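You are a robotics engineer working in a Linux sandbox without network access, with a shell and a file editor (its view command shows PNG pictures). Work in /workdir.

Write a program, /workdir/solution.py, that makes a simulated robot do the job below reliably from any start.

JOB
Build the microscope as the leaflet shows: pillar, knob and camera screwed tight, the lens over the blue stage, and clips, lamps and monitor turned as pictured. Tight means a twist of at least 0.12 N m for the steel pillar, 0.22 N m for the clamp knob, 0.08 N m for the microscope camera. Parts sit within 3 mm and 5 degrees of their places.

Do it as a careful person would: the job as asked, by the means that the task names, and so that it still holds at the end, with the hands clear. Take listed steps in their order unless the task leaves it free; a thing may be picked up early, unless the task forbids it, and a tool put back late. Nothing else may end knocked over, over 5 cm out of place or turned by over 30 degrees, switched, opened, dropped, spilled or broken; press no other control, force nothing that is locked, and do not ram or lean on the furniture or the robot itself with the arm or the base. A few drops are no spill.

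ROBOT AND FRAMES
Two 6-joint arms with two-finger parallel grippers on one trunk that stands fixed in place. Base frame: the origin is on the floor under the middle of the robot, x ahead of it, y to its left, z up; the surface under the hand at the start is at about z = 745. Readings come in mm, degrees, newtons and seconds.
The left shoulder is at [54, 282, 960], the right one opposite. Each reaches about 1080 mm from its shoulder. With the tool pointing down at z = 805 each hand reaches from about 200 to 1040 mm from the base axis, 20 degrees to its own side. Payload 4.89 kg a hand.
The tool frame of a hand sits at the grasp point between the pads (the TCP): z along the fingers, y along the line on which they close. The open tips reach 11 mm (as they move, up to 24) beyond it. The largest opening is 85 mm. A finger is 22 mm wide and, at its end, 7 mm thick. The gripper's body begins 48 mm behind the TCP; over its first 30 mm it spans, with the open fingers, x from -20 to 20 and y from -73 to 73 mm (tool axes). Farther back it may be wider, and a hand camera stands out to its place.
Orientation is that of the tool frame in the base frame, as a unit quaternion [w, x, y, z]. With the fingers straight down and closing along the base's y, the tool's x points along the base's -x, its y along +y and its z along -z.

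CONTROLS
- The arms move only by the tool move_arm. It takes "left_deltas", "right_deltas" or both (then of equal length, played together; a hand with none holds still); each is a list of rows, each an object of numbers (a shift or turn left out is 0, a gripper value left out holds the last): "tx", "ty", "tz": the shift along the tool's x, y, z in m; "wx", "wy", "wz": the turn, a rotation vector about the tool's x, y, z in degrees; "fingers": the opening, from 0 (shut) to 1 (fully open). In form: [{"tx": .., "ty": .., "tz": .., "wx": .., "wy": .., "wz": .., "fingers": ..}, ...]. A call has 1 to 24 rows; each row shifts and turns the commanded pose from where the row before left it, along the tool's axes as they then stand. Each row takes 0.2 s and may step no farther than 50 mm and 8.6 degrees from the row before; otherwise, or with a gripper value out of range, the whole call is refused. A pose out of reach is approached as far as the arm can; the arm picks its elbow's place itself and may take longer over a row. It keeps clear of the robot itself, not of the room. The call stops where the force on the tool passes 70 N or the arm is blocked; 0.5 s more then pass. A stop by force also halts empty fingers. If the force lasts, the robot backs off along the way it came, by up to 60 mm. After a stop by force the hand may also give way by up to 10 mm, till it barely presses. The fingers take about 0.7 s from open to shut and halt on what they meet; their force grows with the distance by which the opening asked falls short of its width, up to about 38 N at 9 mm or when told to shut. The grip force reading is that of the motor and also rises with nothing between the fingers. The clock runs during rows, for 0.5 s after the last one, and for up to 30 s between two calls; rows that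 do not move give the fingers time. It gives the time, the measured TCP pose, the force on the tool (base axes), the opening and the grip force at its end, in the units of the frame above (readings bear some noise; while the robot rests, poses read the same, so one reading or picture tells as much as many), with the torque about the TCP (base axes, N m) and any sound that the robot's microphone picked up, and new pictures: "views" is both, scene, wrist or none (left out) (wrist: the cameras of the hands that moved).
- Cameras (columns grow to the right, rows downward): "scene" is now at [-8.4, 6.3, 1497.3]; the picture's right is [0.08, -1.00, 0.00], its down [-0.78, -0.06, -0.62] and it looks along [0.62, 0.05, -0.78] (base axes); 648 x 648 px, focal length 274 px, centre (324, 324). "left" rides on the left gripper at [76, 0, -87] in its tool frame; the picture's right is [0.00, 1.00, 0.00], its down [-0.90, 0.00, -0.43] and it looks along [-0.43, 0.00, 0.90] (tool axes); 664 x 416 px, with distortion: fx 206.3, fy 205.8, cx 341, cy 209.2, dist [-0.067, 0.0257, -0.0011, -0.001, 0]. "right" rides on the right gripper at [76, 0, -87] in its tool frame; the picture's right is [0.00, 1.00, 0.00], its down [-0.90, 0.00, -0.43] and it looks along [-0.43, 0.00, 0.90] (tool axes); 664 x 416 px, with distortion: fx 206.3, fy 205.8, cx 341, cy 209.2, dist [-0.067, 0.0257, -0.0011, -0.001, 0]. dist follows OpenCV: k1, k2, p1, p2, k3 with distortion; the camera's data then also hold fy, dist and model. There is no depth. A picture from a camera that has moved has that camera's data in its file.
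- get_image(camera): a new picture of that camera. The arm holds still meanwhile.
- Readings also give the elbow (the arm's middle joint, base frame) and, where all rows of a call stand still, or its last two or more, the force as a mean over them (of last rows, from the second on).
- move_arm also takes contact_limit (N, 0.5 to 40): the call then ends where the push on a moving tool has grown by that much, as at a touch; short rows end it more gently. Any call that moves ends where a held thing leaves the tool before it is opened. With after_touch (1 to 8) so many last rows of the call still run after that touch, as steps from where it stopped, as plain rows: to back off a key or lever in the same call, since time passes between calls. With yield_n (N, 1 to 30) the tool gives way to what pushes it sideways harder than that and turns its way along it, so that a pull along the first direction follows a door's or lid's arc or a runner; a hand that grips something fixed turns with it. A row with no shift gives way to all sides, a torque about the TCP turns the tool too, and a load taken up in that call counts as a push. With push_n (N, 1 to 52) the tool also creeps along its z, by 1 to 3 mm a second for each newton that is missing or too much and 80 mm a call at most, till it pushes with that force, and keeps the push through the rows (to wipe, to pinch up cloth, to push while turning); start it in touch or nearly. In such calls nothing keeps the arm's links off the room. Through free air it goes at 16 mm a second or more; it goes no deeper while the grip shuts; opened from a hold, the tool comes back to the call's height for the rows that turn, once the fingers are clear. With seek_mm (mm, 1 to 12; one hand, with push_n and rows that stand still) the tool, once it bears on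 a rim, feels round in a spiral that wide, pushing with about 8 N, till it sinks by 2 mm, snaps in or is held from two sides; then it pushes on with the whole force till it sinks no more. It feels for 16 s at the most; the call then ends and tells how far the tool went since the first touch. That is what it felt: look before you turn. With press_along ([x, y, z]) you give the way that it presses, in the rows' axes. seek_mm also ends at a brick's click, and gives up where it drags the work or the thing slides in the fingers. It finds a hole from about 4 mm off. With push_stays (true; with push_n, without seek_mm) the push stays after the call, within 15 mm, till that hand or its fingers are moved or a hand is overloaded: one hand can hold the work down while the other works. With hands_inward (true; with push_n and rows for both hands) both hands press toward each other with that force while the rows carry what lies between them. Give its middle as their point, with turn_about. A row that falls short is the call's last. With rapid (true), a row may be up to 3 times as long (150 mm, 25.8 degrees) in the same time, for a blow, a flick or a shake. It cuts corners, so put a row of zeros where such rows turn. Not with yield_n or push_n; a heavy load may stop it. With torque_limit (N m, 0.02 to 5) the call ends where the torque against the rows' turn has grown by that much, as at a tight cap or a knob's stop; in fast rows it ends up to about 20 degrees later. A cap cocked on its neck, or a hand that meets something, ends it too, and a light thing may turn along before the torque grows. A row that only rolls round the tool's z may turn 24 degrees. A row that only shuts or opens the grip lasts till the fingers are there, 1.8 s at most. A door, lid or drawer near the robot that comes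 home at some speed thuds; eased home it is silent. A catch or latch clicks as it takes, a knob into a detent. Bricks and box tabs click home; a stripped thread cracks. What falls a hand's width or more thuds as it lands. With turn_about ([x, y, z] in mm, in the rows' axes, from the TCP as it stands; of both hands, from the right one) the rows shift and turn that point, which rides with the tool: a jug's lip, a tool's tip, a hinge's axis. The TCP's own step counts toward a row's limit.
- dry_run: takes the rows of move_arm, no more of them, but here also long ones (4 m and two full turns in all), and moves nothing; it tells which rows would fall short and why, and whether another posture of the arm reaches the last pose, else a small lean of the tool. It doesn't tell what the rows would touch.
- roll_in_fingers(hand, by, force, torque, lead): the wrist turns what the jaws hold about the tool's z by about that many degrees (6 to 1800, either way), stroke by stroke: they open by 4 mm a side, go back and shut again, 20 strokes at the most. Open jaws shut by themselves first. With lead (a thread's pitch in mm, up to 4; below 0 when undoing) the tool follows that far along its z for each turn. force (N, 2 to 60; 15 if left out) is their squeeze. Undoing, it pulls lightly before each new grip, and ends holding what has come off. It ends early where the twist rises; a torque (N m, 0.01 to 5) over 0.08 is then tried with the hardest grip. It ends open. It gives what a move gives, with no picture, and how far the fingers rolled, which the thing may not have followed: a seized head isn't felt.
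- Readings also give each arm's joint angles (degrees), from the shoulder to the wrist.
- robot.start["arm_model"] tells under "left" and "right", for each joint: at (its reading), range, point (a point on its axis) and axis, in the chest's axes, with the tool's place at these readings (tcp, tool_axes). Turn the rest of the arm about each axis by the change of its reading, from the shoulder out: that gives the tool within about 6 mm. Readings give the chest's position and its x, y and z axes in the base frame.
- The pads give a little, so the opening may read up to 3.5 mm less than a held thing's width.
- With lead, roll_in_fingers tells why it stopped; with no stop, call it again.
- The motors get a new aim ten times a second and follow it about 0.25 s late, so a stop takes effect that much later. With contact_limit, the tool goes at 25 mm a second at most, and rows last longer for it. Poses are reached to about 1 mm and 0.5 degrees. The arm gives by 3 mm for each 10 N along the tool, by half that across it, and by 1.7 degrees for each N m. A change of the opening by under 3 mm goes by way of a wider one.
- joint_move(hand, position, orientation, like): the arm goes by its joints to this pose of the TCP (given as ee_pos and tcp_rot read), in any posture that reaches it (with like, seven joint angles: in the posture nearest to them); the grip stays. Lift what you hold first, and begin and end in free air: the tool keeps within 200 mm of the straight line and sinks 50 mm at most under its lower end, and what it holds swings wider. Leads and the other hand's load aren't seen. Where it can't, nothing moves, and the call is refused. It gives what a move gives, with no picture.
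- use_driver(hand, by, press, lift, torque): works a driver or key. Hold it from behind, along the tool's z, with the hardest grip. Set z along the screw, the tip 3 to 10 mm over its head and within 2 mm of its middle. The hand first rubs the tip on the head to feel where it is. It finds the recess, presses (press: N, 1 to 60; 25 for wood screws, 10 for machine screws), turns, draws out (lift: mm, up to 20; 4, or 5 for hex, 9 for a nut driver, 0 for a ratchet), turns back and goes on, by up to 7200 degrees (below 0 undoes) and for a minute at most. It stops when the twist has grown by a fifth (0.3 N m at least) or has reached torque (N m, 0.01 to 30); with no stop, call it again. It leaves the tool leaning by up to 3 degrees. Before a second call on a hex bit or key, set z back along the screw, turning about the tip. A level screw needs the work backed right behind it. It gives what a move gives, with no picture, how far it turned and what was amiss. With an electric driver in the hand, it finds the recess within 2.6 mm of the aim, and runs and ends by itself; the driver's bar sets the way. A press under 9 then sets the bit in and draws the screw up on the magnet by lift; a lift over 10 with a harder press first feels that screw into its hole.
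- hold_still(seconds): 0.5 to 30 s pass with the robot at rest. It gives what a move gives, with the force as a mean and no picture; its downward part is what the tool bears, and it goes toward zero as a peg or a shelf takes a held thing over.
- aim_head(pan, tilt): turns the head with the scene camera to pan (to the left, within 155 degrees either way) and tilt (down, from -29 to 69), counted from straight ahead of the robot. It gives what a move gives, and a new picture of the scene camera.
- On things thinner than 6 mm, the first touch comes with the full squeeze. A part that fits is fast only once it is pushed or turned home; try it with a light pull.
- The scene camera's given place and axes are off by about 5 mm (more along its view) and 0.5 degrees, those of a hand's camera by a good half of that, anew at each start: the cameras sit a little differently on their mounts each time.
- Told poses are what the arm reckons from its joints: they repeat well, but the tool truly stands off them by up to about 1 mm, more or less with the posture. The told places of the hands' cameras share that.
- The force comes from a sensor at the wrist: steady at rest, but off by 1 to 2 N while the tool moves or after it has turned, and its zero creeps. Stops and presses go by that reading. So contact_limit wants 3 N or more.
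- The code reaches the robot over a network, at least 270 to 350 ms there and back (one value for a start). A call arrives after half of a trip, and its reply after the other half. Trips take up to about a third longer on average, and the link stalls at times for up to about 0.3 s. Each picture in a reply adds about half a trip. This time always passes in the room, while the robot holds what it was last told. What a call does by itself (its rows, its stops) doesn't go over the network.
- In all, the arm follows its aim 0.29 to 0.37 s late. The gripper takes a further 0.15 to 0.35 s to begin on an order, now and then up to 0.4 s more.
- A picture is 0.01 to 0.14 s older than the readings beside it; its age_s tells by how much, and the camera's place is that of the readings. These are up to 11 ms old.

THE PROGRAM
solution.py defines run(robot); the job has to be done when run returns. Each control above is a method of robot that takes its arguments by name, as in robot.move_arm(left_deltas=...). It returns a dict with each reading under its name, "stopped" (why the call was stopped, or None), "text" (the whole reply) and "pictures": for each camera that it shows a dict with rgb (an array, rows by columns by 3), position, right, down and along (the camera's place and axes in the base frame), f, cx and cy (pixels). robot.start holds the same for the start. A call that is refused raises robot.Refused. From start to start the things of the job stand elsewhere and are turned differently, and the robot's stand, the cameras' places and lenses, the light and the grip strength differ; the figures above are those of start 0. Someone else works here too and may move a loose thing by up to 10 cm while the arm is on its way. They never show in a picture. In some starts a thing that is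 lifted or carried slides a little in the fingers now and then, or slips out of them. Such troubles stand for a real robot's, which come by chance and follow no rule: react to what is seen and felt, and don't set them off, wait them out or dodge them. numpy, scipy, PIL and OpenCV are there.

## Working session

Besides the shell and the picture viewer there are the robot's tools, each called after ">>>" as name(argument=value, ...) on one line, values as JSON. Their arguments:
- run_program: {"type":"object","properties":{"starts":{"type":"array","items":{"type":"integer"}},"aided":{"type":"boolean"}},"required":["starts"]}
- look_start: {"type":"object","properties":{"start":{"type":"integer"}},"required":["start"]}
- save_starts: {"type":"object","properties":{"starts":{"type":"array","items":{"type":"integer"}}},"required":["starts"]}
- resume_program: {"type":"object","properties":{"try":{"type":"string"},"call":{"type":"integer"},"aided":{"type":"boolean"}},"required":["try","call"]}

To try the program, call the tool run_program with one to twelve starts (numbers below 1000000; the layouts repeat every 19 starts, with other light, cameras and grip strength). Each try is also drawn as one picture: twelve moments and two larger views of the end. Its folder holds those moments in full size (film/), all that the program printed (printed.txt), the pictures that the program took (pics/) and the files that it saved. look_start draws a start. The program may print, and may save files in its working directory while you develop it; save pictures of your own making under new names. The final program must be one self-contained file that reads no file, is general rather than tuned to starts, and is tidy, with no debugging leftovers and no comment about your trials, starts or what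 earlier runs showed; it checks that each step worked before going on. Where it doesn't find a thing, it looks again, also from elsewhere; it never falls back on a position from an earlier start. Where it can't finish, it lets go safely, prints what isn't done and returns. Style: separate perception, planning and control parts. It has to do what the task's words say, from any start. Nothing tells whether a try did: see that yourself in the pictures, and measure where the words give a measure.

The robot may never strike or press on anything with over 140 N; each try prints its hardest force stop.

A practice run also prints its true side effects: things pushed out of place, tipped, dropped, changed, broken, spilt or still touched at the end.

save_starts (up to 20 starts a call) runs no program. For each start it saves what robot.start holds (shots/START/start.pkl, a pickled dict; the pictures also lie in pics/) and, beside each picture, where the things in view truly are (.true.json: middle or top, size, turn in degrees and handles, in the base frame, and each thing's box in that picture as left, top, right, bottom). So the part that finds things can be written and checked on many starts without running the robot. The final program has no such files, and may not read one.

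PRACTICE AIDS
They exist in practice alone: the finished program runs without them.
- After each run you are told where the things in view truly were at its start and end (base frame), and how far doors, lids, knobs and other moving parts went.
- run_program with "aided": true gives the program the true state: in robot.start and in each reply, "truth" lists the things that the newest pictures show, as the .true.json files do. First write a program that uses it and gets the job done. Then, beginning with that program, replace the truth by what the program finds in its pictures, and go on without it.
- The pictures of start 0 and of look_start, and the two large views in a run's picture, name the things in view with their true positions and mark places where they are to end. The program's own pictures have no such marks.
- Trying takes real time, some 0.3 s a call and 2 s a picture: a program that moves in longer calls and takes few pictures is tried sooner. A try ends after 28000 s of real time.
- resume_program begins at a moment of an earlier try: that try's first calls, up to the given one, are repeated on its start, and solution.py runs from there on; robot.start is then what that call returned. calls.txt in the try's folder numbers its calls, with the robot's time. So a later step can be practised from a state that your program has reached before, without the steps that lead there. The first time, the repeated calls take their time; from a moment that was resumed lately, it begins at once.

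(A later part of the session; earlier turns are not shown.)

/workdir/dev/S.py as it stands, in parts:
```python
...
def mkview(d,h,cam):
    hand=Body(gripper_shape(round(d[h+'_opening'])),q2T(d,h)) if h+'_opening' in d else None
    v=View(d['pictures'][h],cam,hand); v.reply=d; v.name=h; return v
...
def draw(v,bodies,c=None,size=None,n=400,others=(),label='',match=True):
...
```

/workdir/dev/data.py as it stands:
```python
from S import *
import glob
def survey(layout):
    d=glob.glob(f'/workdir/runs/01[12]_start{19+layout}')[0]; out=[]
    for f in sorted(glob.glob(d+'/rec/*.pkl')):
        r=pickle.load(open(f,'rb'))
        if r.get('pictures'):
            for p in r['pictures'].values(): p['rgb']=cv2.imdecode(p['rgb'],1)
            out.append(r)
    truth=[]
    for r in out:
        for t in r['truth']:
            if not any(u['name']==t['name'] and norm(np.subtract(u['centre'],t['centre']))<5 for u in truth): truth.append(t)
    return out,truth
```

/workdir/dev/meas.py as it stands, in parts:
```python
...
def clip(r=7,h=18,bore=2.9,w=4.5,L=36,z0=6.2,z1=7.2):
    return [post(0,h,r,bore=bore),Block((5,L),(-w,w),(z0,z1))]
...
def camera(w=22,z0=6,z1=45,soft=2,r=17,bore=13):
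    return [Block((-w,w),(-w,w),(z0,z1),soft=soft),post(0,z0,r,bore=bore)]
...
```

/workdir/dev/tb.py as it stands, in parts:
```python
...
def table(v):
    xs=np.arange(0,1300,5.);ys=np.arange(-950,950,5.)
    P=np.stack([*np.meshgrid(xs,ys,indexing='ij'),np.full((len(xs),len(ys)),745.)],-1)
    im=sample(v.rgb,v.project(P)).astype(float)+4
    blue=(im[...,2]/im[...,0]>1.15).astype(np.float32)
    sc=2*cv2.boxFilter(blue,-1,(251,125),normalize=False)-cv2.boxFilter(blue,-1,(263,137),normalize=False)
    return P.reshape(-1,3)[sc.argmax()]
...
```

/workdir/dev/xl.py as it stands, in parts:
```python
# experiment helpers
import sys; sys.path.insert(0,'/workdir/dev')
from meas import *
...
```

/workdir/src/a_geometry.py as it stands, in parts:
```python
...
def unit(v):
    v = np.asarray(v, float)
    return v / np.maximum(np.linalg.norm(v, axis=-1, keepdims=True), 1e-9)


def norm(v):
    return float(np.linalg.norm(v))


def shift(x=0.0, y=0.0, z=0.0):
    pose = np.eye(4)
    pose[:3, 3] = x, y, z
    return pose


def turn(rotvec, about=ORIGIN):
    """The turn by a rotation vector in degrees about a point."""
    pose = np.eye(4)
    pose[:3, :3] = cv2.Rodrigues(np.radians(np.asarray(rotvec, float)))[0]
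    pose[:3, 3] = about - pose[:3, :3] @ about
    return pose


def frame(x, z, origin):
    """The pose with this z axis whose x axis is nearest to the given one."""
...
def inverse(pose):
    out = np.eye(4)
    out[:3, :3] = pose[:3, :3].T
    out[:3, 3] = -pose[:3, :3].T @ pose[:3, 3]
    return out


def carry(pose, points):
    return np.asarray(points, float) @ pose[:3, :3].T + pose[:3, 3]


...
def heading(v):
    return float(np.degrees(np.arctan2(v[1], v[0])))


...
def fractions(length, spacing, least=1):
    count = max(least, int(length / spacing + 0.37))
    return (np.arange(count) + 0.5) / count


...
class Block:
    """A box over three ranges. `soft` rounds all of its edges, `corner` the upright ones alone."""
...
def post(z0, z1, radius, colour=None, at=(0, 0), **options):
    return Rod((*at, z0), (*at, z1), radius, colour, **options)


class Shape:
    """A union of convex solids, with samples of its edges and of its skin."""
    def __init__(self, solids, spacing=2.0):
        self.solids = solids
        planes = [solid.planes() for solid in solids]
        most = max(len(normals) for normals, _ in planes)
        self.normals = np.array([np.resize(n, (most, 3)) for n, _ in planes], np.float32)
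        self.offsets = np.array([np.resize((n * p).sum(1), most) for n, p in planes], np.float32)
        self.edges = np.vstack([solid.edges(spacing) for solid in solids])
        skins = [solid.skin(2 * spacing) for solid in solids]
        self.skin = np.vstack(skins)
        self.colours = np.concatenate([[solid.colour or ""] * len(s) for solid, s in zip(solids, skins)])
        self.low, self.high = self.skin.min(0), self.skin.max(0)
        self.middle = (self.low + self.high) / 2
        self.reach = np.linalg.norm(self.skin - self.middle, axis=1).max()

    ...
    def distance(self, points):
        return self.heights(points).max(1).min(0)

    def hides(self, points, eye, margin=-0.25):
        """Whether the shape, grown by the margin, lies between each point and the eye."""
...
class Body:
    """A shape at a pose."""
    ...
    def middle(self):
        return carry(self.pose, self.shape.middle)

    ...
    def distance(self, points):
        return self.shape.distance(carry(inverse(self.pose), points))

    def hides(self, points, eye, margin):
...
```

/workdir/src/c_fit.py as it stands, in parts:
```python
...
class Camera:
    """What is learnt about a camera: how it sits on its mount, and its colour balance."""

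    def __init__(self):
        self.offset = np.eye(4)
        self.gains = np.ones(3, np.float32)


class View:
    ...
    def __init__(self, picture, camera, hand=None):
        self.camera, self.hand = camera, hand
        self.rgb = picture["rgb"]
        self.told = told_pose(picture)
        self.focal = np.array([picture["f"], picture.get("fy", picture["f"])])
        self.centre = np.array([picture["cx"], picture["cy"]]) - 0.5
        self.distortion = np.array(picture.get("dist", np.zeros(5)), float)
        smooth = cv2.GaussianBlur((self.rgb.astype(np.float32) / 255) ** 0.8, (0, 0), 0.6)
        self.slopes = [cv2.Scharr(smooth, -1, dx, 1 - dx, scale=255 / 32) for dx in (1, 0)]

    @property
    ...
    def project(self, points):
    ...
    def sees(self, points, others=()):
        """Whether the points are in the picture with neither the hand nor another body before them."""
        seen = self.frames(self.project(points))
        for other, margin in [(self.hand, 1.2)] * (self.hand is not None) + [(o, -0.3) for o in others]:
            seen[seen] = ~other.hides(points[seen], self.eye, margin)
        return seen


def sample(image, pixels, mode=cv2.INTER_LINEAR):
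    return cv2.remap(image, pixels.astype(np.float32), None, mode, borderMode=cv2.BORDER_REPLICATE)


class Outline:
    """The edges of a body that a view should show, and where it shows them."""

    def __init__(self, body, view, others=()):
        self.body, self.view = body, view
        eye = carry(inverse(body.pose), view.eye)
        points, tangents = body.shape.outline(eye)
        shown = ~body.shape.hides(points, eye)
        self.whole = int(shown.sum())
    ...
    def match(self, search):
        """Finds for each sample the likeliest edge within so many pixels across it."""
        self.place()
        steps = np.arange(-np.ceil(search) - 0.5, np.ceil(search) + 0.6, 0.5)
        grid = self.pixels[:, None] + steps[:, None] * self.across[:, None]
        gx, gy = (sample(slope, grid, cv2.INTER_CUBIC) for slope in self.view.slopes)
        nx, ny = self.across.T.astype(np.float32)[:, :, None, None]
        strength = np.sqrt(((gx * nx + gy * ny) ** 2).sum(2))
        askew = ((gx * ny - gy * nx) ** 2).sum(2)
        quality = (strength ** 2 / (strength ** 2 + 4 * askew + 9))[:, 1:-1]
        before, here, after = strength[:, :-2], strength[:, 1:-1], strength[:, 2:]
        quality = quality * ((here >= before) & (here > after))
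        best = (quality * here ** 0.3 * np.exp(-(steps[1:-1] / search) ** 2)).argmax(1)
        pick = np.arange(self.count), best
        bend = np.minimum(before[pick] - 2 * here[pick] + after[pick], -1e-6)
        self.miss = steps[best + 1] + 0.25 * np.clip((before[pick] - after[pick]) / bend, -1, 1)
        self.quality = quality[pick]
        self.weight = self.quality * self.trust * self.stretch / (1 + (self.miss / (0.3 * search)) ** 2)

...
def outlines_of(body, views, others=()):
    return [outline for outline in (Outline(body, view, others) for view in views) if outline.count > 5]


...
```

View /tmp/a.png

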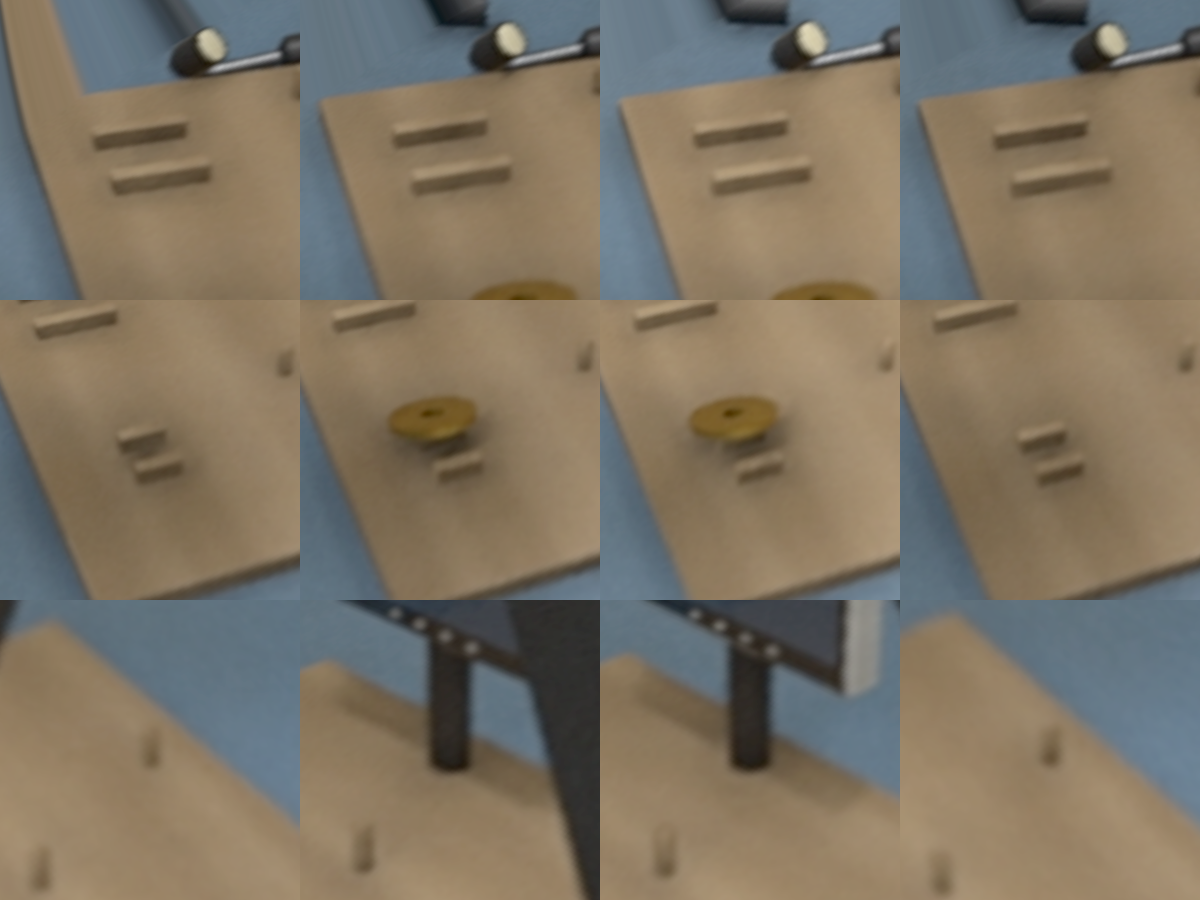

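```bash
cd /workdir && cat > src/b_kit.py <<'EOF'


# ======================================================================================
# The gripper, the kit and the leaflet's plan
# ======================================================================================

TABLE_HEIGHT = 745.0
FULL_OPENING = 85
PAD_HALF_WIDTH, PAD_LENGTH, PAD_THICKNESS = 11.0, 37.5, 7.0
HAND_CAMERA = np.array([76.0, 0.0, -87.0])
POINTING_DOWN = frame(-X, -Z, ORIGIN)


def tip_reach(opening):
    """How far the finger tips stand beyond the TCP; they swing forward as they close."""
    return float(np.sqrt(57.5 ** 2 - (opening / 2 - 5.7) ** 2) - 32.8)


def link(a, b, half_width, half_thickness):
    a, b = np.array([0, *a]), np.array([0, *b])
    return Block((-half_width, half_width), (-half_thickness, half_thickness), (-4, norm(b - a) + 4),
                 pose=frame(X, b - a, a))


def pad_solids(opening):
    half, tip = opening / 2, tip_reach(opening)
    return [Block((-PAD_HALF_WIDTH, PAD_HALF_WIDTH), (s * half, s * (half + PAD_THICKNESS)), (tip - PAD_LENGTH, tip))
            for s in (-1, 1)]


@lru_cache(maxsize=None)
def gripper_shape(opening):
    half, tip = opening / 2, tip_reach(opening)
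    solids = pad_solids(opening) + [post(-95, -72, 39, end_radius=33), Block((-18, 18), (-20, 20), (-72, -52))]
    for s in (-1, 1):
        solids += [Block((-7.5, 7.5), (s * (half + 7), s * (half + 14)), (tip - 44, tip - 7)),
                   Block((-10, 10), (s * (half + 2), s * (half + 28)), (tip - 57, tip - 44)),
                   link((s * 13.2, -77.3), (s * (half + 7.5), tip - 44.5), 19.5, 6),
                   link((s * (56 + 0.08 * opening), -64 - 0.27 * opening), (s * (half + 25.5), tip - 51), 13.5, 7)]
    return Shape(solids, 2.5)


WRIST = Shape([post(-142, -95, 40), Block((-54, -39), (-20, 20), (-120, -84)), Block((39, 80), (-13, 13), (-135, -100)),
               Block((-14, 14), (-14, 14), (-24, 2), pose=shift(*HAND_CAMERA) @ turn(-25.5 * Y))], 4.0)
OPEN_PADS = Shape(pad_solids(FULL_OPENING), 1.5)


@dataclass
class Grip:
    """A stretch of a part, from a to b, that the pads can pinch.

    `spots` are the places for the finger tips, in mm from a, best first. Flat faces are `across` a direction.
    """
    a: tuple
    b: tuple
    width: int
    spots: tuple
    across: tuple = None
    cost: float = 0.0

    def __post_init__(self):
        self.a, self.b = np.array(self.a, float), np.array(self.b, float)
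        self.length, self.axis = norm(self.b - self.a), unit(self.b - self.a)


def waist(z0, z1, width, heights, **options):
    return Grip((0, 0, z0), (0, 0, z1), width, tuple(h - z0 for h in heights), **options)


@dataclass
class Thread:
    """`torque` is the twist to give, safely above the one asked for; `press` keeps a loose host from spinning."""
    pitch: float
    torque: float
    press: float = 0.0


UPRIGHT, UPSIDE_DOWN = np.eye(4), turn(180 * X)
ON_SIDE, ON_OTHER_SIDE = turn(90 * X), turn(-90 * X)


@dataclass(eq=False)
class Kind:
    """A kind of thing. Its frame has z up as built, and its origin under its hub."""
    name: str
    shape: Shape
    rests: tuple = (UPRIGHT,)   # the ways it can lie on a flat surface
    period: float = 360.0       # it looks the same after this turn about z; 0 if round
    reversible: bool = False    # whether either end may be up
    grips: tuple = ()
    lean: float = 16.0          # how far from its axis the tool may point when fitting it
    entry: float = 0.0          # height above its seat at which it first meets its host
    proud: float = 0.0          # height above its seat down to which the hand can push it
    thread: Thread = None
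    balance: tuple = None       # its centre of mass, if it is heavy enough to swing in the fingers


def board(half_width, pegs, rails=()):
    solids = [Block((-half_width, half_width), (-132.5, 132.5), (0, 10), "wood")]
    solids += [post(10, top, 3, at=(x, y)) for x, y, top in pegs]
    solids += [Block((x - 2.5, x + 2.5), (-92.5 - half, -92.5 + half), (10, 18)) for x, half in rails]
    return Shape(solids, 4.0)


def lamp_solids():
    neck = [(0, 0, 31), (0, 0, 61), (2.5, 0, 67), (13, 0, 76)]
    return [post(0, 26, 8, "dark", bore=3.4, rims="a"), post(26, 31, 8, "dark", end_radius=4, rims="b"),
            *(Rod(a, b, 3, "steel", rims="") for a, b in zip(neck, neck[1:])),
            Rod((14.3, 0, 75.4), (18, 0, 72), 3.5, end_radius=7.8, rims=""),
            Rod((18, 0, 72), (30, 0, 61), 7.8, "dark", rims="b")]


TABLE = Kind("table", Shape([Block((-312, 312), (-625, 625), (-1, 0), "table")], 15.0), period=180)
LEAFLET = Kind("leaflet", Shape([Block((0, 300), (-210, 210), (-2, 0), "white", pose=turn(-62 * Y))], 8.0))
PEG_BOARD = Kind("peg board", board(110, [(x, y, 28) for x in (-85, 20) for y in (-22.5, 42.5)] + [(-10, 109.5, 28)],
                                    [(-70, 18), (-40, 18), (41, 9), (59, 9)]), period=180)
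PARTS_BOARD = Kind("parts board", board(120, [(-85, 97.5, 22)]), period=180)
BASE = Kind("base", Shape([
    Block((-85, 85), (-78.7, 127.2), (3, 19), "white", soft=2.7, corner=16), post(19, 21.4, 33, bore=29.5),
    post(19, 27, 20, at=(0, 100)), post(27, 39, 4, at=(0, 100)),
    *(post(19, 30.6, 2.7, at=(s * 52, 0)) for s in (-1, 1)), *(post(19, 36.6, 3.1, at=(s * 66, 52)) for s in (-1, 1))]))

PLATE = Kind("stage plate", Shape([post(0, 6, 29, "blue")]), period=0, reversible=True,
             grips=(waist(0, 6, 58, [2.0]),), lean=1, entry=2.4, proud=0.7)
CLIP = Kind("stage clip", Shape([post(0, 18, 7, "steel", bore=2.9), Block((5, 36), (-4.6, 4.6), (6.3, 7.3), "steel")],
                                1.5),
            rests=(UPRIGHT, ON_SIDE, ON_OTHER_SIDE, UPSIDE_DOWN), grips=(waist(0, 18, 14, [5, 9, 12, 14, 16, 2]),),
            entry=11.6)
LAMP = Kind("spot lamp", Shape(lamp_solids(), 1.5), rests=(ON_SIDE, ON_OTHER_SIDE),
            grips=(waist(0, 26, 16, [15, 18, 21, 11]), Grip((18, 0, 72), (30, 0, 61), 16, (8, 4, 12), cost=1.5),
                   waist(33, 60, 6, [46], cost=2.0)),
            lean=66, entry=17.6)
PILLAR = Kind("steel pillar", Shape([post(0, 130, 10, "steel", bore=4), post(130, 146, 3.7, "steel")]),
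              rests=(UPRIGHT, ON_SIDE), period=0, grips=(waist(0, 130, 20, [105, 80, 65]),),
              lean=61, entry=12, proud=6, thread=Thread(1.5, 0.2), balance=(0, 0, 66))
SLEEVE = Kind("spacer sleeve", Shape([post(0, 90, 15, "dark", bore=10.5)]), rests=(UPRIGHT, ON_SIDE), period=0,
              reversible=True, grips=(waist(0, 90, 30, [78, 58, 45, 30]),), entry=146)
FOCUS_ARM = Kind("focus arm", Shape([
    post(0, 40, 20, "white", bore=10.2), post(0, 24, 25, "white", at=(0, -100), bore=18),
    Block((-12, 12), (-81, -14), (0, 24), "white"), Block((14, 87), (-8, 8), (0, 13.5), "white"),
    post(13.5, 32, 3, at=(78.5, 0)), *(Rod((s * 12, -48, 12), (s * 26, -48, 12), 11, "dark") for s in (-1, 1))]),
    rests=(UPRIGHT, turn(168 * X)), grips=(waist(0, 40, 40, [16, 26]),), entry=56, balance=(5, -40, 14))
WASHER = Kind("brass washer", Shape([post(0, 3, 16.7, "brass", bore=4.2)], 1.5), period=0, reversible=True,
              grips=(waist(0, 3, 34, [-2.0]),), lean=1, entry=16, proud=2.3)
KNOB = Kind("clamp knob", Shape([post(0, 19, 17.5, "dark", bore=4)], 1.5), rests=(UPRIGHT, ON_SIDE), period=0,
            reversible=True, grips=(waist(0, 19, 35, [5, 10, 14]),), entry=13, proud=8, thread=Thread(1.25, 0.32))
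LENS = Kind("zoom lens", Shape([post(0, 61, 17.3, "dark"), post(61, 73.5, 23, "steel"), post(73.5, 87, 15, "dark"),
                                post(87, 92, 12.2, "steel")]),
            rests=(UPRIGHT, turn(85 * X), UPSIDE_DOWN), period=0,
            grips=(waist(61, 73.5, 46, [63.5]), waist(0, 58, 35, [42, 30], cost=0.3)), entry=62, balance=(0, 0, 50))
CAMERA = Kind("microscope camera", Shape([Block((-22, 22), (-22, 22), (6, 46), "red", soft=3),
                                          post(0, 6, 16, "steel", bore=12.3)]),
              rests=(UPRIGHT, ON_SIDE, UPSIDE_DOWN), period=90,
              grips=tuple(waist(6, 46, 44, [22, 30], across=axis) for axis in (X, Y)),
              entry=5.5, proud=2.5, thread=Thread(0.8, 0.14, press=14))
MONITOR = Kind("small monitor", Shape([post(0, 50, 8, "dark", bore=3.3), Block((-54, 54), (-8, 8), (50, 118), "grey",
                                                                               soft=2)]),
               rests=(UPRIGHT, ON_SIDE, ON_OTHER_SIDE),
               grips=(waist(50, 118, 16, [92], across=Y), waist(0, 50, 16, [32, 24], cost=2.0)),
               lean=76, entry=18, balance=(0, 0, 80))
RING_GRIP = Grip((0, -100, 0), (0, -100, 24), 50, (8, 14))


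@dataclass(eq=False)
class Slot:
    """A place in the microscope: a seat in the frame of a host. `slack` is the turn allowed, if the turn matters."""
    kind: Kind
    host: Kind
    seat: np.ndarray
    slack: float = None


def facing_stage(x, y):
    return shift(x, y, 19) @ turn(heading((-x, -y)) * Z)


LEAFLET_STEPS = (
    Slot(PLATE, BASE, shift(z=19)),
    *(Slot(CLIP, BASE, facing_stage(s * 52, 0), 2.5) for s in (-1, 1)),
    *(Slot(LAMP, BASE, facing_stage(s * 66, 52), 2.5) for s in (-1, 1)),
    Slot(PILLAR, BASE, shift(0, 100, 27)),
    Slot(SLEEVE, PILLAR, shift()),
    Slot(FOCUS_ARM, PILLAR, shift(z=90), 0.9),
    Slot(WASHER, FOCUS_ARM, shift(z=40)),
    Slot(KNOB, FOCUS_ARM, shift(z=43)),
    Slot(LENS, FOCUS_ARM, shift(0, -100, -37.5)),
    Slot(CAMERA, LENS, shift(z=87.5)),
    Slot(MONITOR, FOCUS_ARM, shift(78.5, 0, 13.8), 2.5))
EOF
cat >> dev/data.py <<'EOF'
KINDS={'microscope base':BASE,'stage plate':PLATE,'stage clip':CLIP,'spot lamp':LAMP,'steel pillar':PILLAR,'spacer sleeve':SLEEVE,'focus arm':FOCUS_ARM,'brass washer':WASHER,'clamp knob':KNOB,'zoom lens':LENS,'microscope camera':CAMERA,'small monitor':MONITOR,'peg board':PEG_BOARD,'parts board':PARTS_BOARD}
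def upright_pose(t):
    k=KINDS[t['name']]; m=k.shape.middle
    return shift(*t['centre'][:2],t['foot_top_z'][0])@turn(t['yaw']*Z)@shift(-m[0],-m[1],0)
EOF
cat > /tmp/o.py <<'EOF'
import sys; sys.path.insert(0,'/workdir/dev')
from data import *
rows=[]
for s in range(19):
    R,T=survey(s); C={h:Camera() for h in ('left','right','scene')}; V=[mkview(r,h,C[h]) for r in R[1:] for h in r['pictures']]
    bodies=[(KINDS[t['name']],Body(KINDS[t['name']].shape,upright_pose(t))) for t in T if t['name'] in KINDS and t['tilt']==0]
    out=[]
    for v in V:
        f=v.rgb.astype(np.float32)+3; m=(f[...,2]>1.3*f[...,0])&(f[...,2]>40); ref=np.median(f[m],0); out.append('%s%d/%.2f/%.2f'%(v.name[0],ref.mean(),ref[2]/ref[0],ref[1]**2/ref[0]/ref[2]))
        def add(n,px):
            L=np.log(px/ref); rows.extend((n,a[2]-a[0],a[1]-(a[0]+a[2])/2,l) for a,l in zip(L,np.log(px.mean(1)/ref.mean())))
        if v.name=='scene': continue
        for k,b in bodies:
            S=k.shape.solids[0]; P=carry(b.pose,np.array([S.a*.3+S.b*.7+[S.bore+2 if S.bore else 0,0,0]]) if isinstance(S,Rod) else carry(S.pose,(np.random.rand(3,3)-.5)*S.half*1.5))
            if k is CLIP: P=np.vstack([P,carry(b.pose,[[22,0,7]])])
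            P=P[v.sees(P,[o for _,o in bodies if o is not b])&(np.linalg.norm(P-v.eye,axis=1)<400)]
            if len(P): add(k.name,sample(f,v.project(P)[None])[0])
        c=[b for k,b in bodies if k is BASE][0].middle; P=np.c_[c[0]+np.random.uniform(-100,100,30),np.random.uniform(-520,520,30),np.full(30,745)]; P=P[v.sees(P,[o for _,o in bodies])]
        if len(P): add('table',sample(f,v.project(P)[None])[0])
    if s%3==0: print(s,' '.join(out))
cols={'table':(255,160,0),'base':(255,255,255),'focus arm':(200,200,200),'stage plate':(255,0,0),'stage clip':(0,255,0),'steel pillar':(0,140,0),'spacer sleeve':(255,0,255),'clamp knob':(200,0,160),'zoom lens':(160,0,200),'brass washer':(0,255,255),'microscope camera':(0,0,255),'peg board':(30,90,170),'parts board':(30,90,170),'small monitor':(120,120,120)}
im=np.zeros((1100,1300,3),np.uint8)
for u in np.arange(-4,1.1,.5): cv2.line(im,(int(1020+u*250),0),(int(1020+u*250),1100),(50,50,50)); cv2.putText(im,str(u),(int(1020+u*250),12),0,.4,(255,255,255))
for v in np.arange(-.75,1,.25): cv2.line(im,(0,int(300-v*300)),(1300,int(300-v*300)),(50,50,50)); cv2.putText(im,str(v),(0,int(300-v*300)),0,.4,(255,255,255))
for v in np.arange(-2,1.6,.5): cv2.line(im,(0,int(800-v*140)),(1300,int(800-v*140)),(50,50,50)); cv2.putText(im,str(v),(0,int(800-v*140)),0,.4,(255,255,255))
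np.random.shuffle(rows)
for n,u,v,l in rows: cv2.circle(im,(int(1020+u*250),int(300-v*300)),1,cols[n],-1); cv2.circle(im,(int(1020+u*250),int(800-l*140)),1,cols[n],-1)
cv2.imwrite('/tmp/a.png',im)
EOF
python3 /tmp/o.py
```

```text
0 s84/1.63/1.14 l77/1.48/1.04 l80/1.44/1.05 l69/1.51/1.04 l93/1.48/1.04 l85/1.50/1.04 l85/1.48/1.03 l95/1.48/1.03 r86/1.49/1.07 r89/1.49/1.08 r78/1.50/1.08 r97/1.47/1.07 r89/1.51/1.07 r90/1.50/1.06 r95/1.49/1.07
3 s93/1.47/1.19 l88/1.48/1.09 l79/1.49/1.11 l68/1.47/1.10 l92/1.51/1.10 l93/1.50/1.10 l88/1.48/1.09 l93/1.45/1.08 l94/1.47/1.08 l96/1.48/1.07 r106/1.40/1.08 r106/1.41/1.09 r101/1.40/1.07 r90/1.39/1.09 r101/1.40/1.07 r103/1.40/1.09 r109/1.38/1.06 r98/1.44/1.09 r107/1.39/1.08
6 s97/1.54/1.12 l82/1.58/1.07 l82/1.55/1.09 l85/1.49/1.08 l73/1.59/1.10 l77/1.57/1.11 l88/1.57/1.09 l98/1.58/1.07 l97/1.54/1.08 l88/1.59/1.08 r93/1.48/1.08 r90/1.50/1.09 r79/1.51/1.10 r88/1.46/1.07 r82/1.51/1.08 r82/1.51/1.08 r93/1.53/1.10 r89/1.51/1.09 r92/1.49/1.09
9 s88/1.48/1.09 l96/1.49/1.08 l87/1.47/1.10 l85/1.46/1.09 l92/1.52/1.09 l85/1.49/1.08 l102/1.51/1.09 l108/1.51/1.08 l100/1.49/1.07 l104/1.49/1.09 r104/1.48/1.08 r87/1.51/1.08 r86/1.49/1.07 r89/1.51/1.09 r98/1.50/1.07 r99/1.49/1.07 r111/1.51/1.05 r100/1.52/1.08 r100/1.50/1.04
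12 s86/1.55/1.09 l101/1.39/1.02 l112/1.32/1.07 l106/1.33/1.08 l107/1.34/1.07 l105/1.32/1.07 l98/1.33/1.06 l111/1.33/1.07 r102/1.45/1.09 r100/1.44/1.10 r96/1.44/1.10 r98/1.42/1.10 r117/1.44/1.09 r101/1.45/1.09 r108/1.43/1.09
15 s99/1.53/1.17 l105/1.41/1.05 l96/1.37/1.07 l98/1.37/1.07 l97/1.38/1.08 l112/1.38/1.06 l104/1.41/1.08 l126/1.39/1.07 r99/1.43/1.09 r91/1.45/1.09 r98/1.44/1.09 r89/1.44/1.08 r117/1.40/1.07 r96/1.45/1.09 r100/1.40/1.08
18 s97/1.49/1.15 l94/1.46/1.12 l85/1.43/1.08 l92/1.46/1.13 l95/1.49/1.12 l109/1.45/1.09 l92/1.49/1.11 l115/1.43/1.09 r103/1.41/1.10 r87/1.40/1.09 r95/1.39/1.11 r98/1.41/1.10 r124/1.39/1.08 r102/1.42/1.08 r105/1.39/1.09
```

View /tmp/a.png

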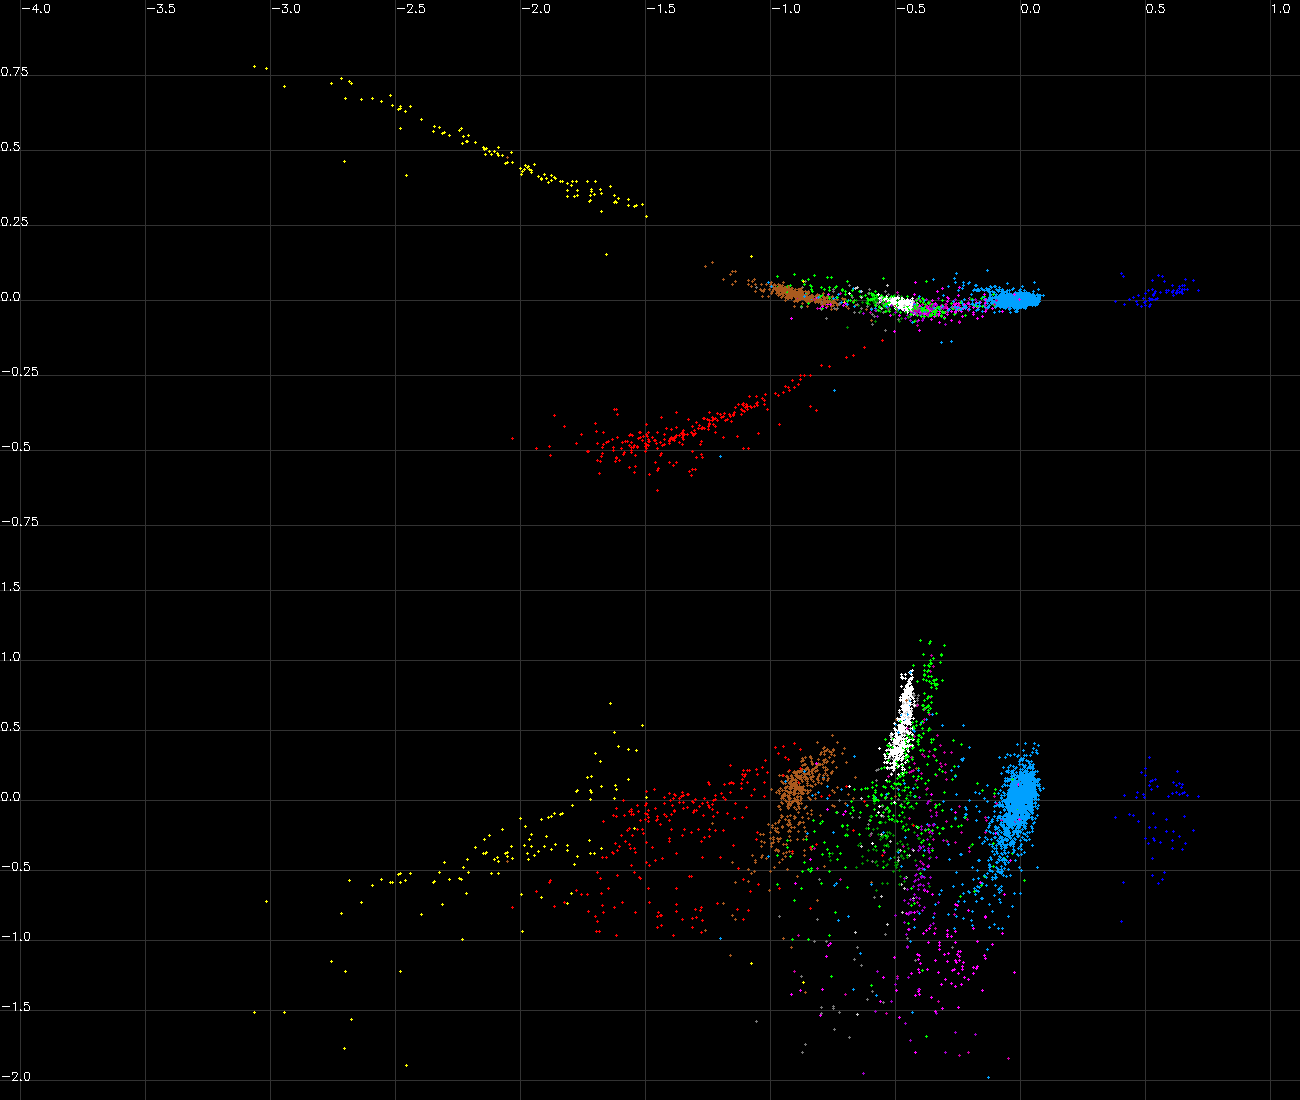

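```bash
cd /workdir && python3 - <<'EOF'
s=open('src/c_fit.py').read()
s=s.replace('''    """What is learnt about a camera: how it sits on its mount, and its colour balance."""''','''    """What is learnt about a camera: how it sits on its mount, and the colour in which it shows the table."""''')
s=s.replace("        self.gains = np.ones(3, np.float32)\n","        self.table_colour = None\n")
s=s.replace('''        smooth = cv2.GaussianBlur((self.rgb.astype(np.float32) / 255) ** 0.8, (0, 0), 0.6)
        self.slopes = [cv2.Scharr(smooth, -1, dx, 1 - dx, scale=255 / 32) for dx in (1, 0)]
''','')
s=s.replace('''class Outline:''','''@lru_cache(maxsize=16)
def slopes_of(view):
    """The picture's gradients to the right and downward, in 64ths of a grey level per pixel."""
    smooth = cv2.GaussianBlur((view.rgb.astype(np.float32) / 255) ** 0.8, (0, 0), 0.6)
    return [cv2.Scharr(smooth, -1, dx, 1 - dx, scale=255 * 2).astype(np.int16) for dx in (1, 0)]


class Outline:''')
s=s.replace("gx, gy = (sample(slope, grid, cv2.INTER_CUBIC) for slope in self.view.slopes)","gx, gy = (sample(slope, grid, cv2.INTER_CUBIC) / np.float32(64) for slope in slopes_of(self.view))")
open('src/c_fit.py','w').write(s)
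s=open('src/a_geometry.py').read()
s=s.replace('''        skins = [solid.skin(2 * spacing) for solid in solids]
        self.skin = np.vstack(skins)
        self.colours = np.concatenate([[solid.colour or ""] * len(s) for solid, s in zip(solids, skins)])
''','''        self.skins = [solid.skin(2 * spacing) for solid in solids]
        self.skin = np.vstack(self.skins)
''')
open('src/a_geometry.py','w').write(s)
EOF
cat > src/d_search.py <<'EOF'


# ======================================================================================
# Perception: finding things by their colours
# ======================================================================================

def ramp(value, zero, one):
    return np.clip((value - zero) / (one - zero), 0, 1)


def level_grid(low, high, cell, z):
    x, y = np.meshgrid(np.arange(low[0], high[0], cell), np.arange(low[1], high[1], cell), indexing="ij")
    return np.stack([x, y, np.full(x.shape, z)], -1)


def learn_table_colour(views):
    """Takes the bluer part of what a camera shows of the work area as the table."""
    points = level_grid((350, -520), (850, 520), 12, TABLE_HEIGHT).reshape(-1, 3)
    rgb = np.vstack([sample(cv2.blur(v.rgb, (3, 3)), v.project(points)[None])[0][v.sees(points)] for v in views]) + 3.0
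    blueness = rgb[:, 2] / rgb[:, 0]
    views[0].camera.table_colour = np.median(rgb[blueness > 0.87 * np.percentile(blueness, 85)], axis=0)


@lru_cache(maxsize=20)
def colours_of(view):
    """For each named colour, a picture of how well each pixel matches it, from 0 to 255."""
    smooth = cv2.GaussianBlur(view.rgb, (0, 0), 0.8)

    def tones(rgb):
        rgb = (rgb + np.float32(3)) / view.camera.table_colour.astype(np.float32)
        red, green, blue = cv2.split(cv2.log(rgb))
        light = cv2.log(sum(cv2.split(rgb)) / 3)
        return light, blue - red - 0.15 * light, green - (red + blue) / 2

    light, cool, tint = tones(smooth)
    light_around, cool_around, _ = tones(cv2.medianBlur(smooth, 41))
    plain = ramp(np.abs(tint), 0.2, 0.1)
    black = ramp(light, -0.75, -1.1)
    grey = np.maximum(ramp(cool, -0.8, -0.62) * ramp(cool, -0.12, -0.28), black) * plain
    striking = ramp(np.hypot(light - light_around, 2 * (cool - cool_around)), 0.12, 0.35) * plain
    maps = dict(table=ramp(np.abs(cool), 0.3, 0.15), wood=ramp(np.abs(cool + 0.9), 0.3, 0.17) * plain * (1 - black),
                grey=grey, white=grey * ramp(light, -0.3, 0.15), dark=grey * ramp(light, 0.45, -0.1),
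                steel=striking * ramp(light, -1.3, -0.7) * ramp(cool, -0.05, -0.2),
                red=ramp(tint, -0.1, -0.25), brass=ramp(tint, 0.12, 0.25), blue=ramp(cool, 0.2, 0.38))
    return {name: (255 * match).astype(np.uint8) for name, match in maps.items()}


def unexplained(view, known, floors):
    """A mask of the pixels that show neither the hand, nor a known body, nor the edge of a floor."""
    mask = np.full(view.rgb.shape[:2], 255, np.uint8)
    for body in [view.hand] * (view.hand is not None) + list(known) + list(floors):
        for skin in body.shape.skins:
            points = carry(body.pose, skin)
            points = points[(points - view.eye) @ view.pose[:3, 2] > 5]
            if len(points) > 2 and not (body in floors and skin is body.shape.skins[0]):
                cv2.fillConvexPoly(mask, cv2.convexHull(view.project(points).round().astype(np.int32)), 0)
    for outline in (outline for floor in floors for outline in outlines_of(floor, [view])):
        for pixel, along in zip(outline.pixels, outline.along * 3):
            cv2.line(mask, *(np.round(pixel + s * along).astype(int).tolist() for s in (-1, 1)), 0)
    return cv2.erode(mask, np.ones((3, 3), np.uint8))


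class Evidence:
    """Level maps over a part of the table of how far the views agree that a point shows a colour."""

    def __init__(self, views, low, high, cell, known=(), floors=()):
        self.views, self.cell, self.low = views, cell, np.array(low[:2], float)
        self.coarse = level_grid(self.low + 3.5 * cell, np.add(high[:2], 8 * cell), 8 * cell, TABLE_HEIGHT)
        self.size = 8 * np.array(self.coarse.shape[:2])
        self.masks = [unexplained(view, known, floors) for view in views]
        self.layers, self.pictures = {}, {}

    def layer(self, colour, height):
        height = 2 * self.cell * round(height / (2 * self.cell))
        if colour not in self.pictures:
            self.pictures[colour] = [cv2.merge([colours_of(view)[colour] & mask, mask])
                                     for view, mask in zip(self.views, self.masks)]
        if (colour, height) not in self.layers:
            points, total = self.coarse + height * Z, np.zeros((*self.size, 2), np.float32)
            for view, picture in zip(self.views, self.pictures[colour]):
                near = np.minimum(300 / np.linalg.norm(points - view.eye, axis=-1), 1.3) ** 3
                weight = np.maximum(near, 0.2 / len(self.views) ** 2) * ((points - view.eye) @ view.pose[:3, 2] > 30)
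                pixels, weight = (cv2.resize(m.astype(np.float32), self.size[::-1].tolist())
                                  for m in (view.project(points), np.dstack([weight, weight])))
                total += cv2.remap(picture, pixels, None, cv2.INTER_LINEAR) * weight
            self.layers[colour, height] = (255 * (total[..., 0] + 1.5) / (total[..., 1] + 6)).astype(np.uint8)
        return self.layers[colour, height]


def laid(kind, rest):
    """The pose of a part that lies this way on the plane z = 0, with its middle over the origin."""
    return shift(*-carry(rest, kind.shape.middle)[:2], -carry(rest, kind.shape.skin)[:, 2].min()) @ rest


def thinned(rows, count):
    return rows[np.linspace(0, len(rows), min(count, len(rows)), endpoint=False).astype(int)]


def template(kind, pose, margin):
    """Probes (colour, point, weight): points of the part that show a colour, and points beside it that don't."""
    above = carry(inverse(pose), [1, 2, 1e5])
    up, inside, beside = unit(above), [], []
    for solid in (solid for solid in kind.shape.solids if solid.colour):
        shape = Shape([solid], margin)
        points, tangents = shape.outline(above)
        out = margin * unit(np.cross(tangents, up))
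        points, out = np.vstack([points, points]), np.vstack([out, -out])
        free = ~shape.hides(points + out - 300 * up, above, margin / 2) & (kind.shape.distance(points + out) > margin / 2)
        chosen = thinned(np.flatnonzero(free), int(2.2 * np.sqrt(free.sum())) + 1)
        inside += [(solid.colour, p) for p in (points - 0.7 * out)[chosen]]
        beside += [(solid.colour, p) for p in (points + 1.3 * out)[chosen]]
        if isinstance(solid, Rod):
            inside += [(solid.colour, solid.a + t * (solid.b - solid.a)) for t in fractions(solid.length, 14, 0)]
    return [(colour, carry(pose, point), sign / len(probes))
            for sign, probes in ((1, inside), (-0.8, beside)) for colour, point in probes]


def candidates(kind, evidence, lifts, count):
    """Rough poses at which the colours fit the kind best, with their scores."""
    cell, found = evidence.cell, []
    for rest in kind.rests:
        pose = laid(kind, rest)
        probes = template(kind, pose, 1.6 * cell)
        border = int(max(norm(point[:2]) for _, point, _ in probes) / cell) + 2
        period = kind.period if abs(rest[2, 2]) > 0.99 else 180 if kind.reversible else 360
        yaws = np.linspace(0, period, max(1, int(np.radians(period) * min(border, 24) / 2.5)), endpoint=False)
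        best, choice = np.full(evidence.size, -1, np.float32), np.zeros(evidence.size, np.int16)
        options = list(itertools.product(lifts, yaws))
        padded = lru_cache(None)(lambda colour, z: np.pad(evidence.layer(colour, z), border, constant_values=64))
        for index, (lift, yaw) in enumerate(options):
            sums = np.zeros((2, *evidence.size), np.uint16)
            cells = np.round(carry(turn(yaw * Z), [point for _, point, _ in probes]) / cell).astype(int) + border
            for (colour, point, weight), (i, j, _) in zip(probes, cells):
                layer = padded(colour, 2 * cell * round((point[2] + lift) / (2 * cell)))
                sums[int(weight < 0)] += layer[i:i + evidence.size[0], j:j + evidence.size[1]]
            score = sums[0] * np.float32(probes[0][2] / 255) + sums[1] * np.float32(probes[-1][2] / 255)
            choice[score > best] = index
            best = np.maximum(best, score)
        peaks = np.argwhere((best == cv2.dilate(best, np.ones((5, 5), np.uint8))) & (best > 0.12))
        for peak in peaks[np.argsort(-best[tuple(peaks.T)])[:count]]:
            lift, yaw = options[choice[tuple(peak)]]
            place = shift(*(evidence.low + peak * cell), TABLE_HEIGHT + lift)
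            found.append((float(best[tuple(peak)]), place @ turn(yaw * Z) @ pose))
    return sorted(found, key=lambda candidate: -candidate[0])[:count]
EOF
cat > /tmp/o.py <<'EOF'
import sys; sys.path.insert(0,'/workdir/dev')
from data import *
import time
ims=[]
for s in range(19):
    R,T=survey(s); v=mkview(R[1],'scene',Camera()); learn_table_colour([v]); t0=time.time()
    E=Evidence([v],(300,-300),(1050,300),8); out={}
    c=candidates(TABLE,E,[0],2); 
    E=Evidence([v],(100,-900),(1250,900),8); c=candidates(TABLE,E,[0],2); tb=Body(TABLE.shape,c[0][1]); B=[tb]; txt='%d table %.2f'%(s,c[0][0])
    E=Evidence([v],tb.middle-[340,650,0],tb.middle+[340,650,0],5)
    for k in (LEAFLET,BASE,PEG_BOARD,PARTS_BOARD):
        c=candidates(k,E,[0],3); b=Body(k.shape,c[0][1]); B.append(b); txt+=' | %s %s %s %.0f'%(k.name[:3],np.array([x[0] for x in c]),b.middle[:2].round(),heading(b.pose[:3,0]))
    print(txt,'%.1fs'%(time.time()-t0))
    if s<12: ims.append(draw(v,B,tb.middle,1300,400))
cv2.imwrite('/tmp/a.png',mosaic(ims,4))
EOF
python3 /tmp/o.py
```

```text
0 table 0.71 | lea [0.69 0.4  0.39] [747.  55.] 0 | bas [0.84 0.55 0.54] [432.  25.] 96 | peg [0.82 0.73 0.46] [462. 320.] 90 | par [0.76 0.58 0.58] [ 467. -225.] 90 0.2s
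1 table 0.73 | lea [0.67 0.4  0.39] [858. -46.] 12 | bas [0.79 0.54 0.52] [598.  34.] -96 | peg [0.69 0.64 0.44] [603. 264.] 90 | par [0.62 0.53 0.49] [ 563. -306.] 90 0.2s
2 table 0.58 | lea [0.69 0.38 0.37] [830.  52.] 0 | bas [0.85 0.52 0.52] [530.  72.] 102 | peg [0.65 0.59 0.44] [545. 312.] 90 | par [0.52 0.51 0.47] [ 555. -203.] 90 0.2s
3 table 0.68 | lea [0.67 0.4  0.39] [811.  79.] 0 | bas [0.84 0.56 0.54] [606.  99.] -90 | peg [0.79 0.6  0.43] [571. 379.] 90 | par [0.59 0.57 0.55] [571. 389.] 90 0.2s
4 table 0.67 | lea [0.71 0.41 0.4 ] [749.  37.] 0 | bas [0.86 0.51 0.5 ] [414.  37.] -60 | peg [0.71 0.68 0.45] [ 454. -218.] 90 | par [0.78 0.55 0.51] [ 459. -218.] 90 0.2s
5 table 0.75 | lea [0.75 0.44 0.44] [843. -34.] 0 | bas [0.83 0.53 0.52] [523. -24.] -96 | peg [0.65 0.64 0.44] [538. 216.] 90 | par [0.63 0.54 0.46] [ 563. -319.] 90 0.2s
6 table 0.57 | lea [0.61 0.38 0.37] [697. -66.] -6 | bas [0.8  0.53 0.53] [382. -36.] -84 | peg [0.75 0.6  0.45] [427. 299.] 84 | par [0.77 0.54 0.5 ] [ 412. -326.] 102 0.2s
7 table 0.64 | lea [0.73 0.44 0.4 ] [732.  32.] 0 | bas [0.84 0.54 0.54] [527.  32.] -96 | peg [0.73 0.67 0.44] [ 482. -213.] 90 | par [0.78 0.52 0.47] [ 482. -213.] 90 0.2s
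8 table 0.77 | lea [0.69 0.4  0.4 ] [955. -94.] 0 | bas [0.76 0.54 0.52] [595. -14.] -96 | peg [0.81 0.64 0.44] [655. 221.] 90 | par [0.72 0.57 0.57] [ 705. -324.] 90 0.2s
9 table 0.74 | lea [0.62 0.41 0.4 ] [846.  36.] 0 | bas [0.76 0.54 0.51] [571.   6.] 90 | peg [0.78 0.68 0.45] [611. 246.] 84 | par [0.73 0.58 0.52] [ 541. -259.] 90 0.2s
10 table 0.61 | lea [0.72 0.42 0.4 ] [747. -49.] 0 | bas [0.84 0.52 0.52] [472. -29.] -90 | peg [0.7  0.66 0.45] [ 467. -324.] 90 | par [0.68 0.48 0.44] [ 467. -324.] 90 0.2s
11 table 0.72 | lea [0.65 0.39 0.38] [790. -10.] 0 | bas [0.83 0.52 0.51] [550. -10.] -108 | peg [0.69 0.69 0.46] [ 560. -275.] 90 | par [0.64 0.51 0.46] [ 565. -275.] 90 0.2s
12 table 0.71 | lea [0.72 0.44 0.39] [740.  32.] 0 | bas [0.77 0.53 0.52] [510.  47.] 180 | peg [0.73 0.62 0.47] [440. 312.] 90 | par [0.71 0.56 0.53] [ 475. -218.] 90 0.2s
13 table 0.74 | lea [0.7  0.44 0.42] [835.  17.] 0 | bas [0.84 0.52 0.52] [535.  22.] 114 | peg [0.74 0.69 0.46] [560. 282.] 84 | par [0.6  0.53 0.51] [ 600. -283.] 96 0.2s
14 table 0.59 | lea [0.68 0.39 0.39] [760. -44.] 0 | bas [0.74 0.51 0.49] [530. -74.] 174 | peg [0.87 0.68 0.46] [470. 221.] 90 | par [0.82 0.62 0.61] [ 475. -324.] 90 0.2s
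15 table 0.76 | lea [0.67 0.37 0.37] [836.  34.] -6 | bas [0.79 0.53 0.53] [601. -26.] -84 | peg [0.68 0.67 0.43] [ 531. -276.] 90 | par [0.62 0.52 0.42] [ 531. -281.] 90 0.2s
16 table 0.77 | lea [0.73 0.42 0.4 ] [833. 110.] 0 | bas [0.81 0.57 0.55] [628.  15.] -90 | peg [0.71 0.69 0.45] [ 563. -210.] 90 | par [0.73 0.52 0.48] [ 568. -215.] 90 0.2s
17 table 0.71 | lea [0.7  0.41 0.41] [833. -34.] 0 | bas [0.77 0.51 0.51] [618. -24.] 180 | peg [0.72 0.59 0.45] [563. 216.] 90 | par [0.66 0.51 0.49] [ 533. -359.] 84 0.2s
18 table 0.66 | lea [0.72 0.43 0.41] [848. -36.] 0 | bas [0.81 0.51 0.51] [628. -41.] -54 | peg [0.68 0.6  0.45] [578. 229.] 90 | par [0.56 0.53 0.53] [ 558. -306.] 96 0.2s
```

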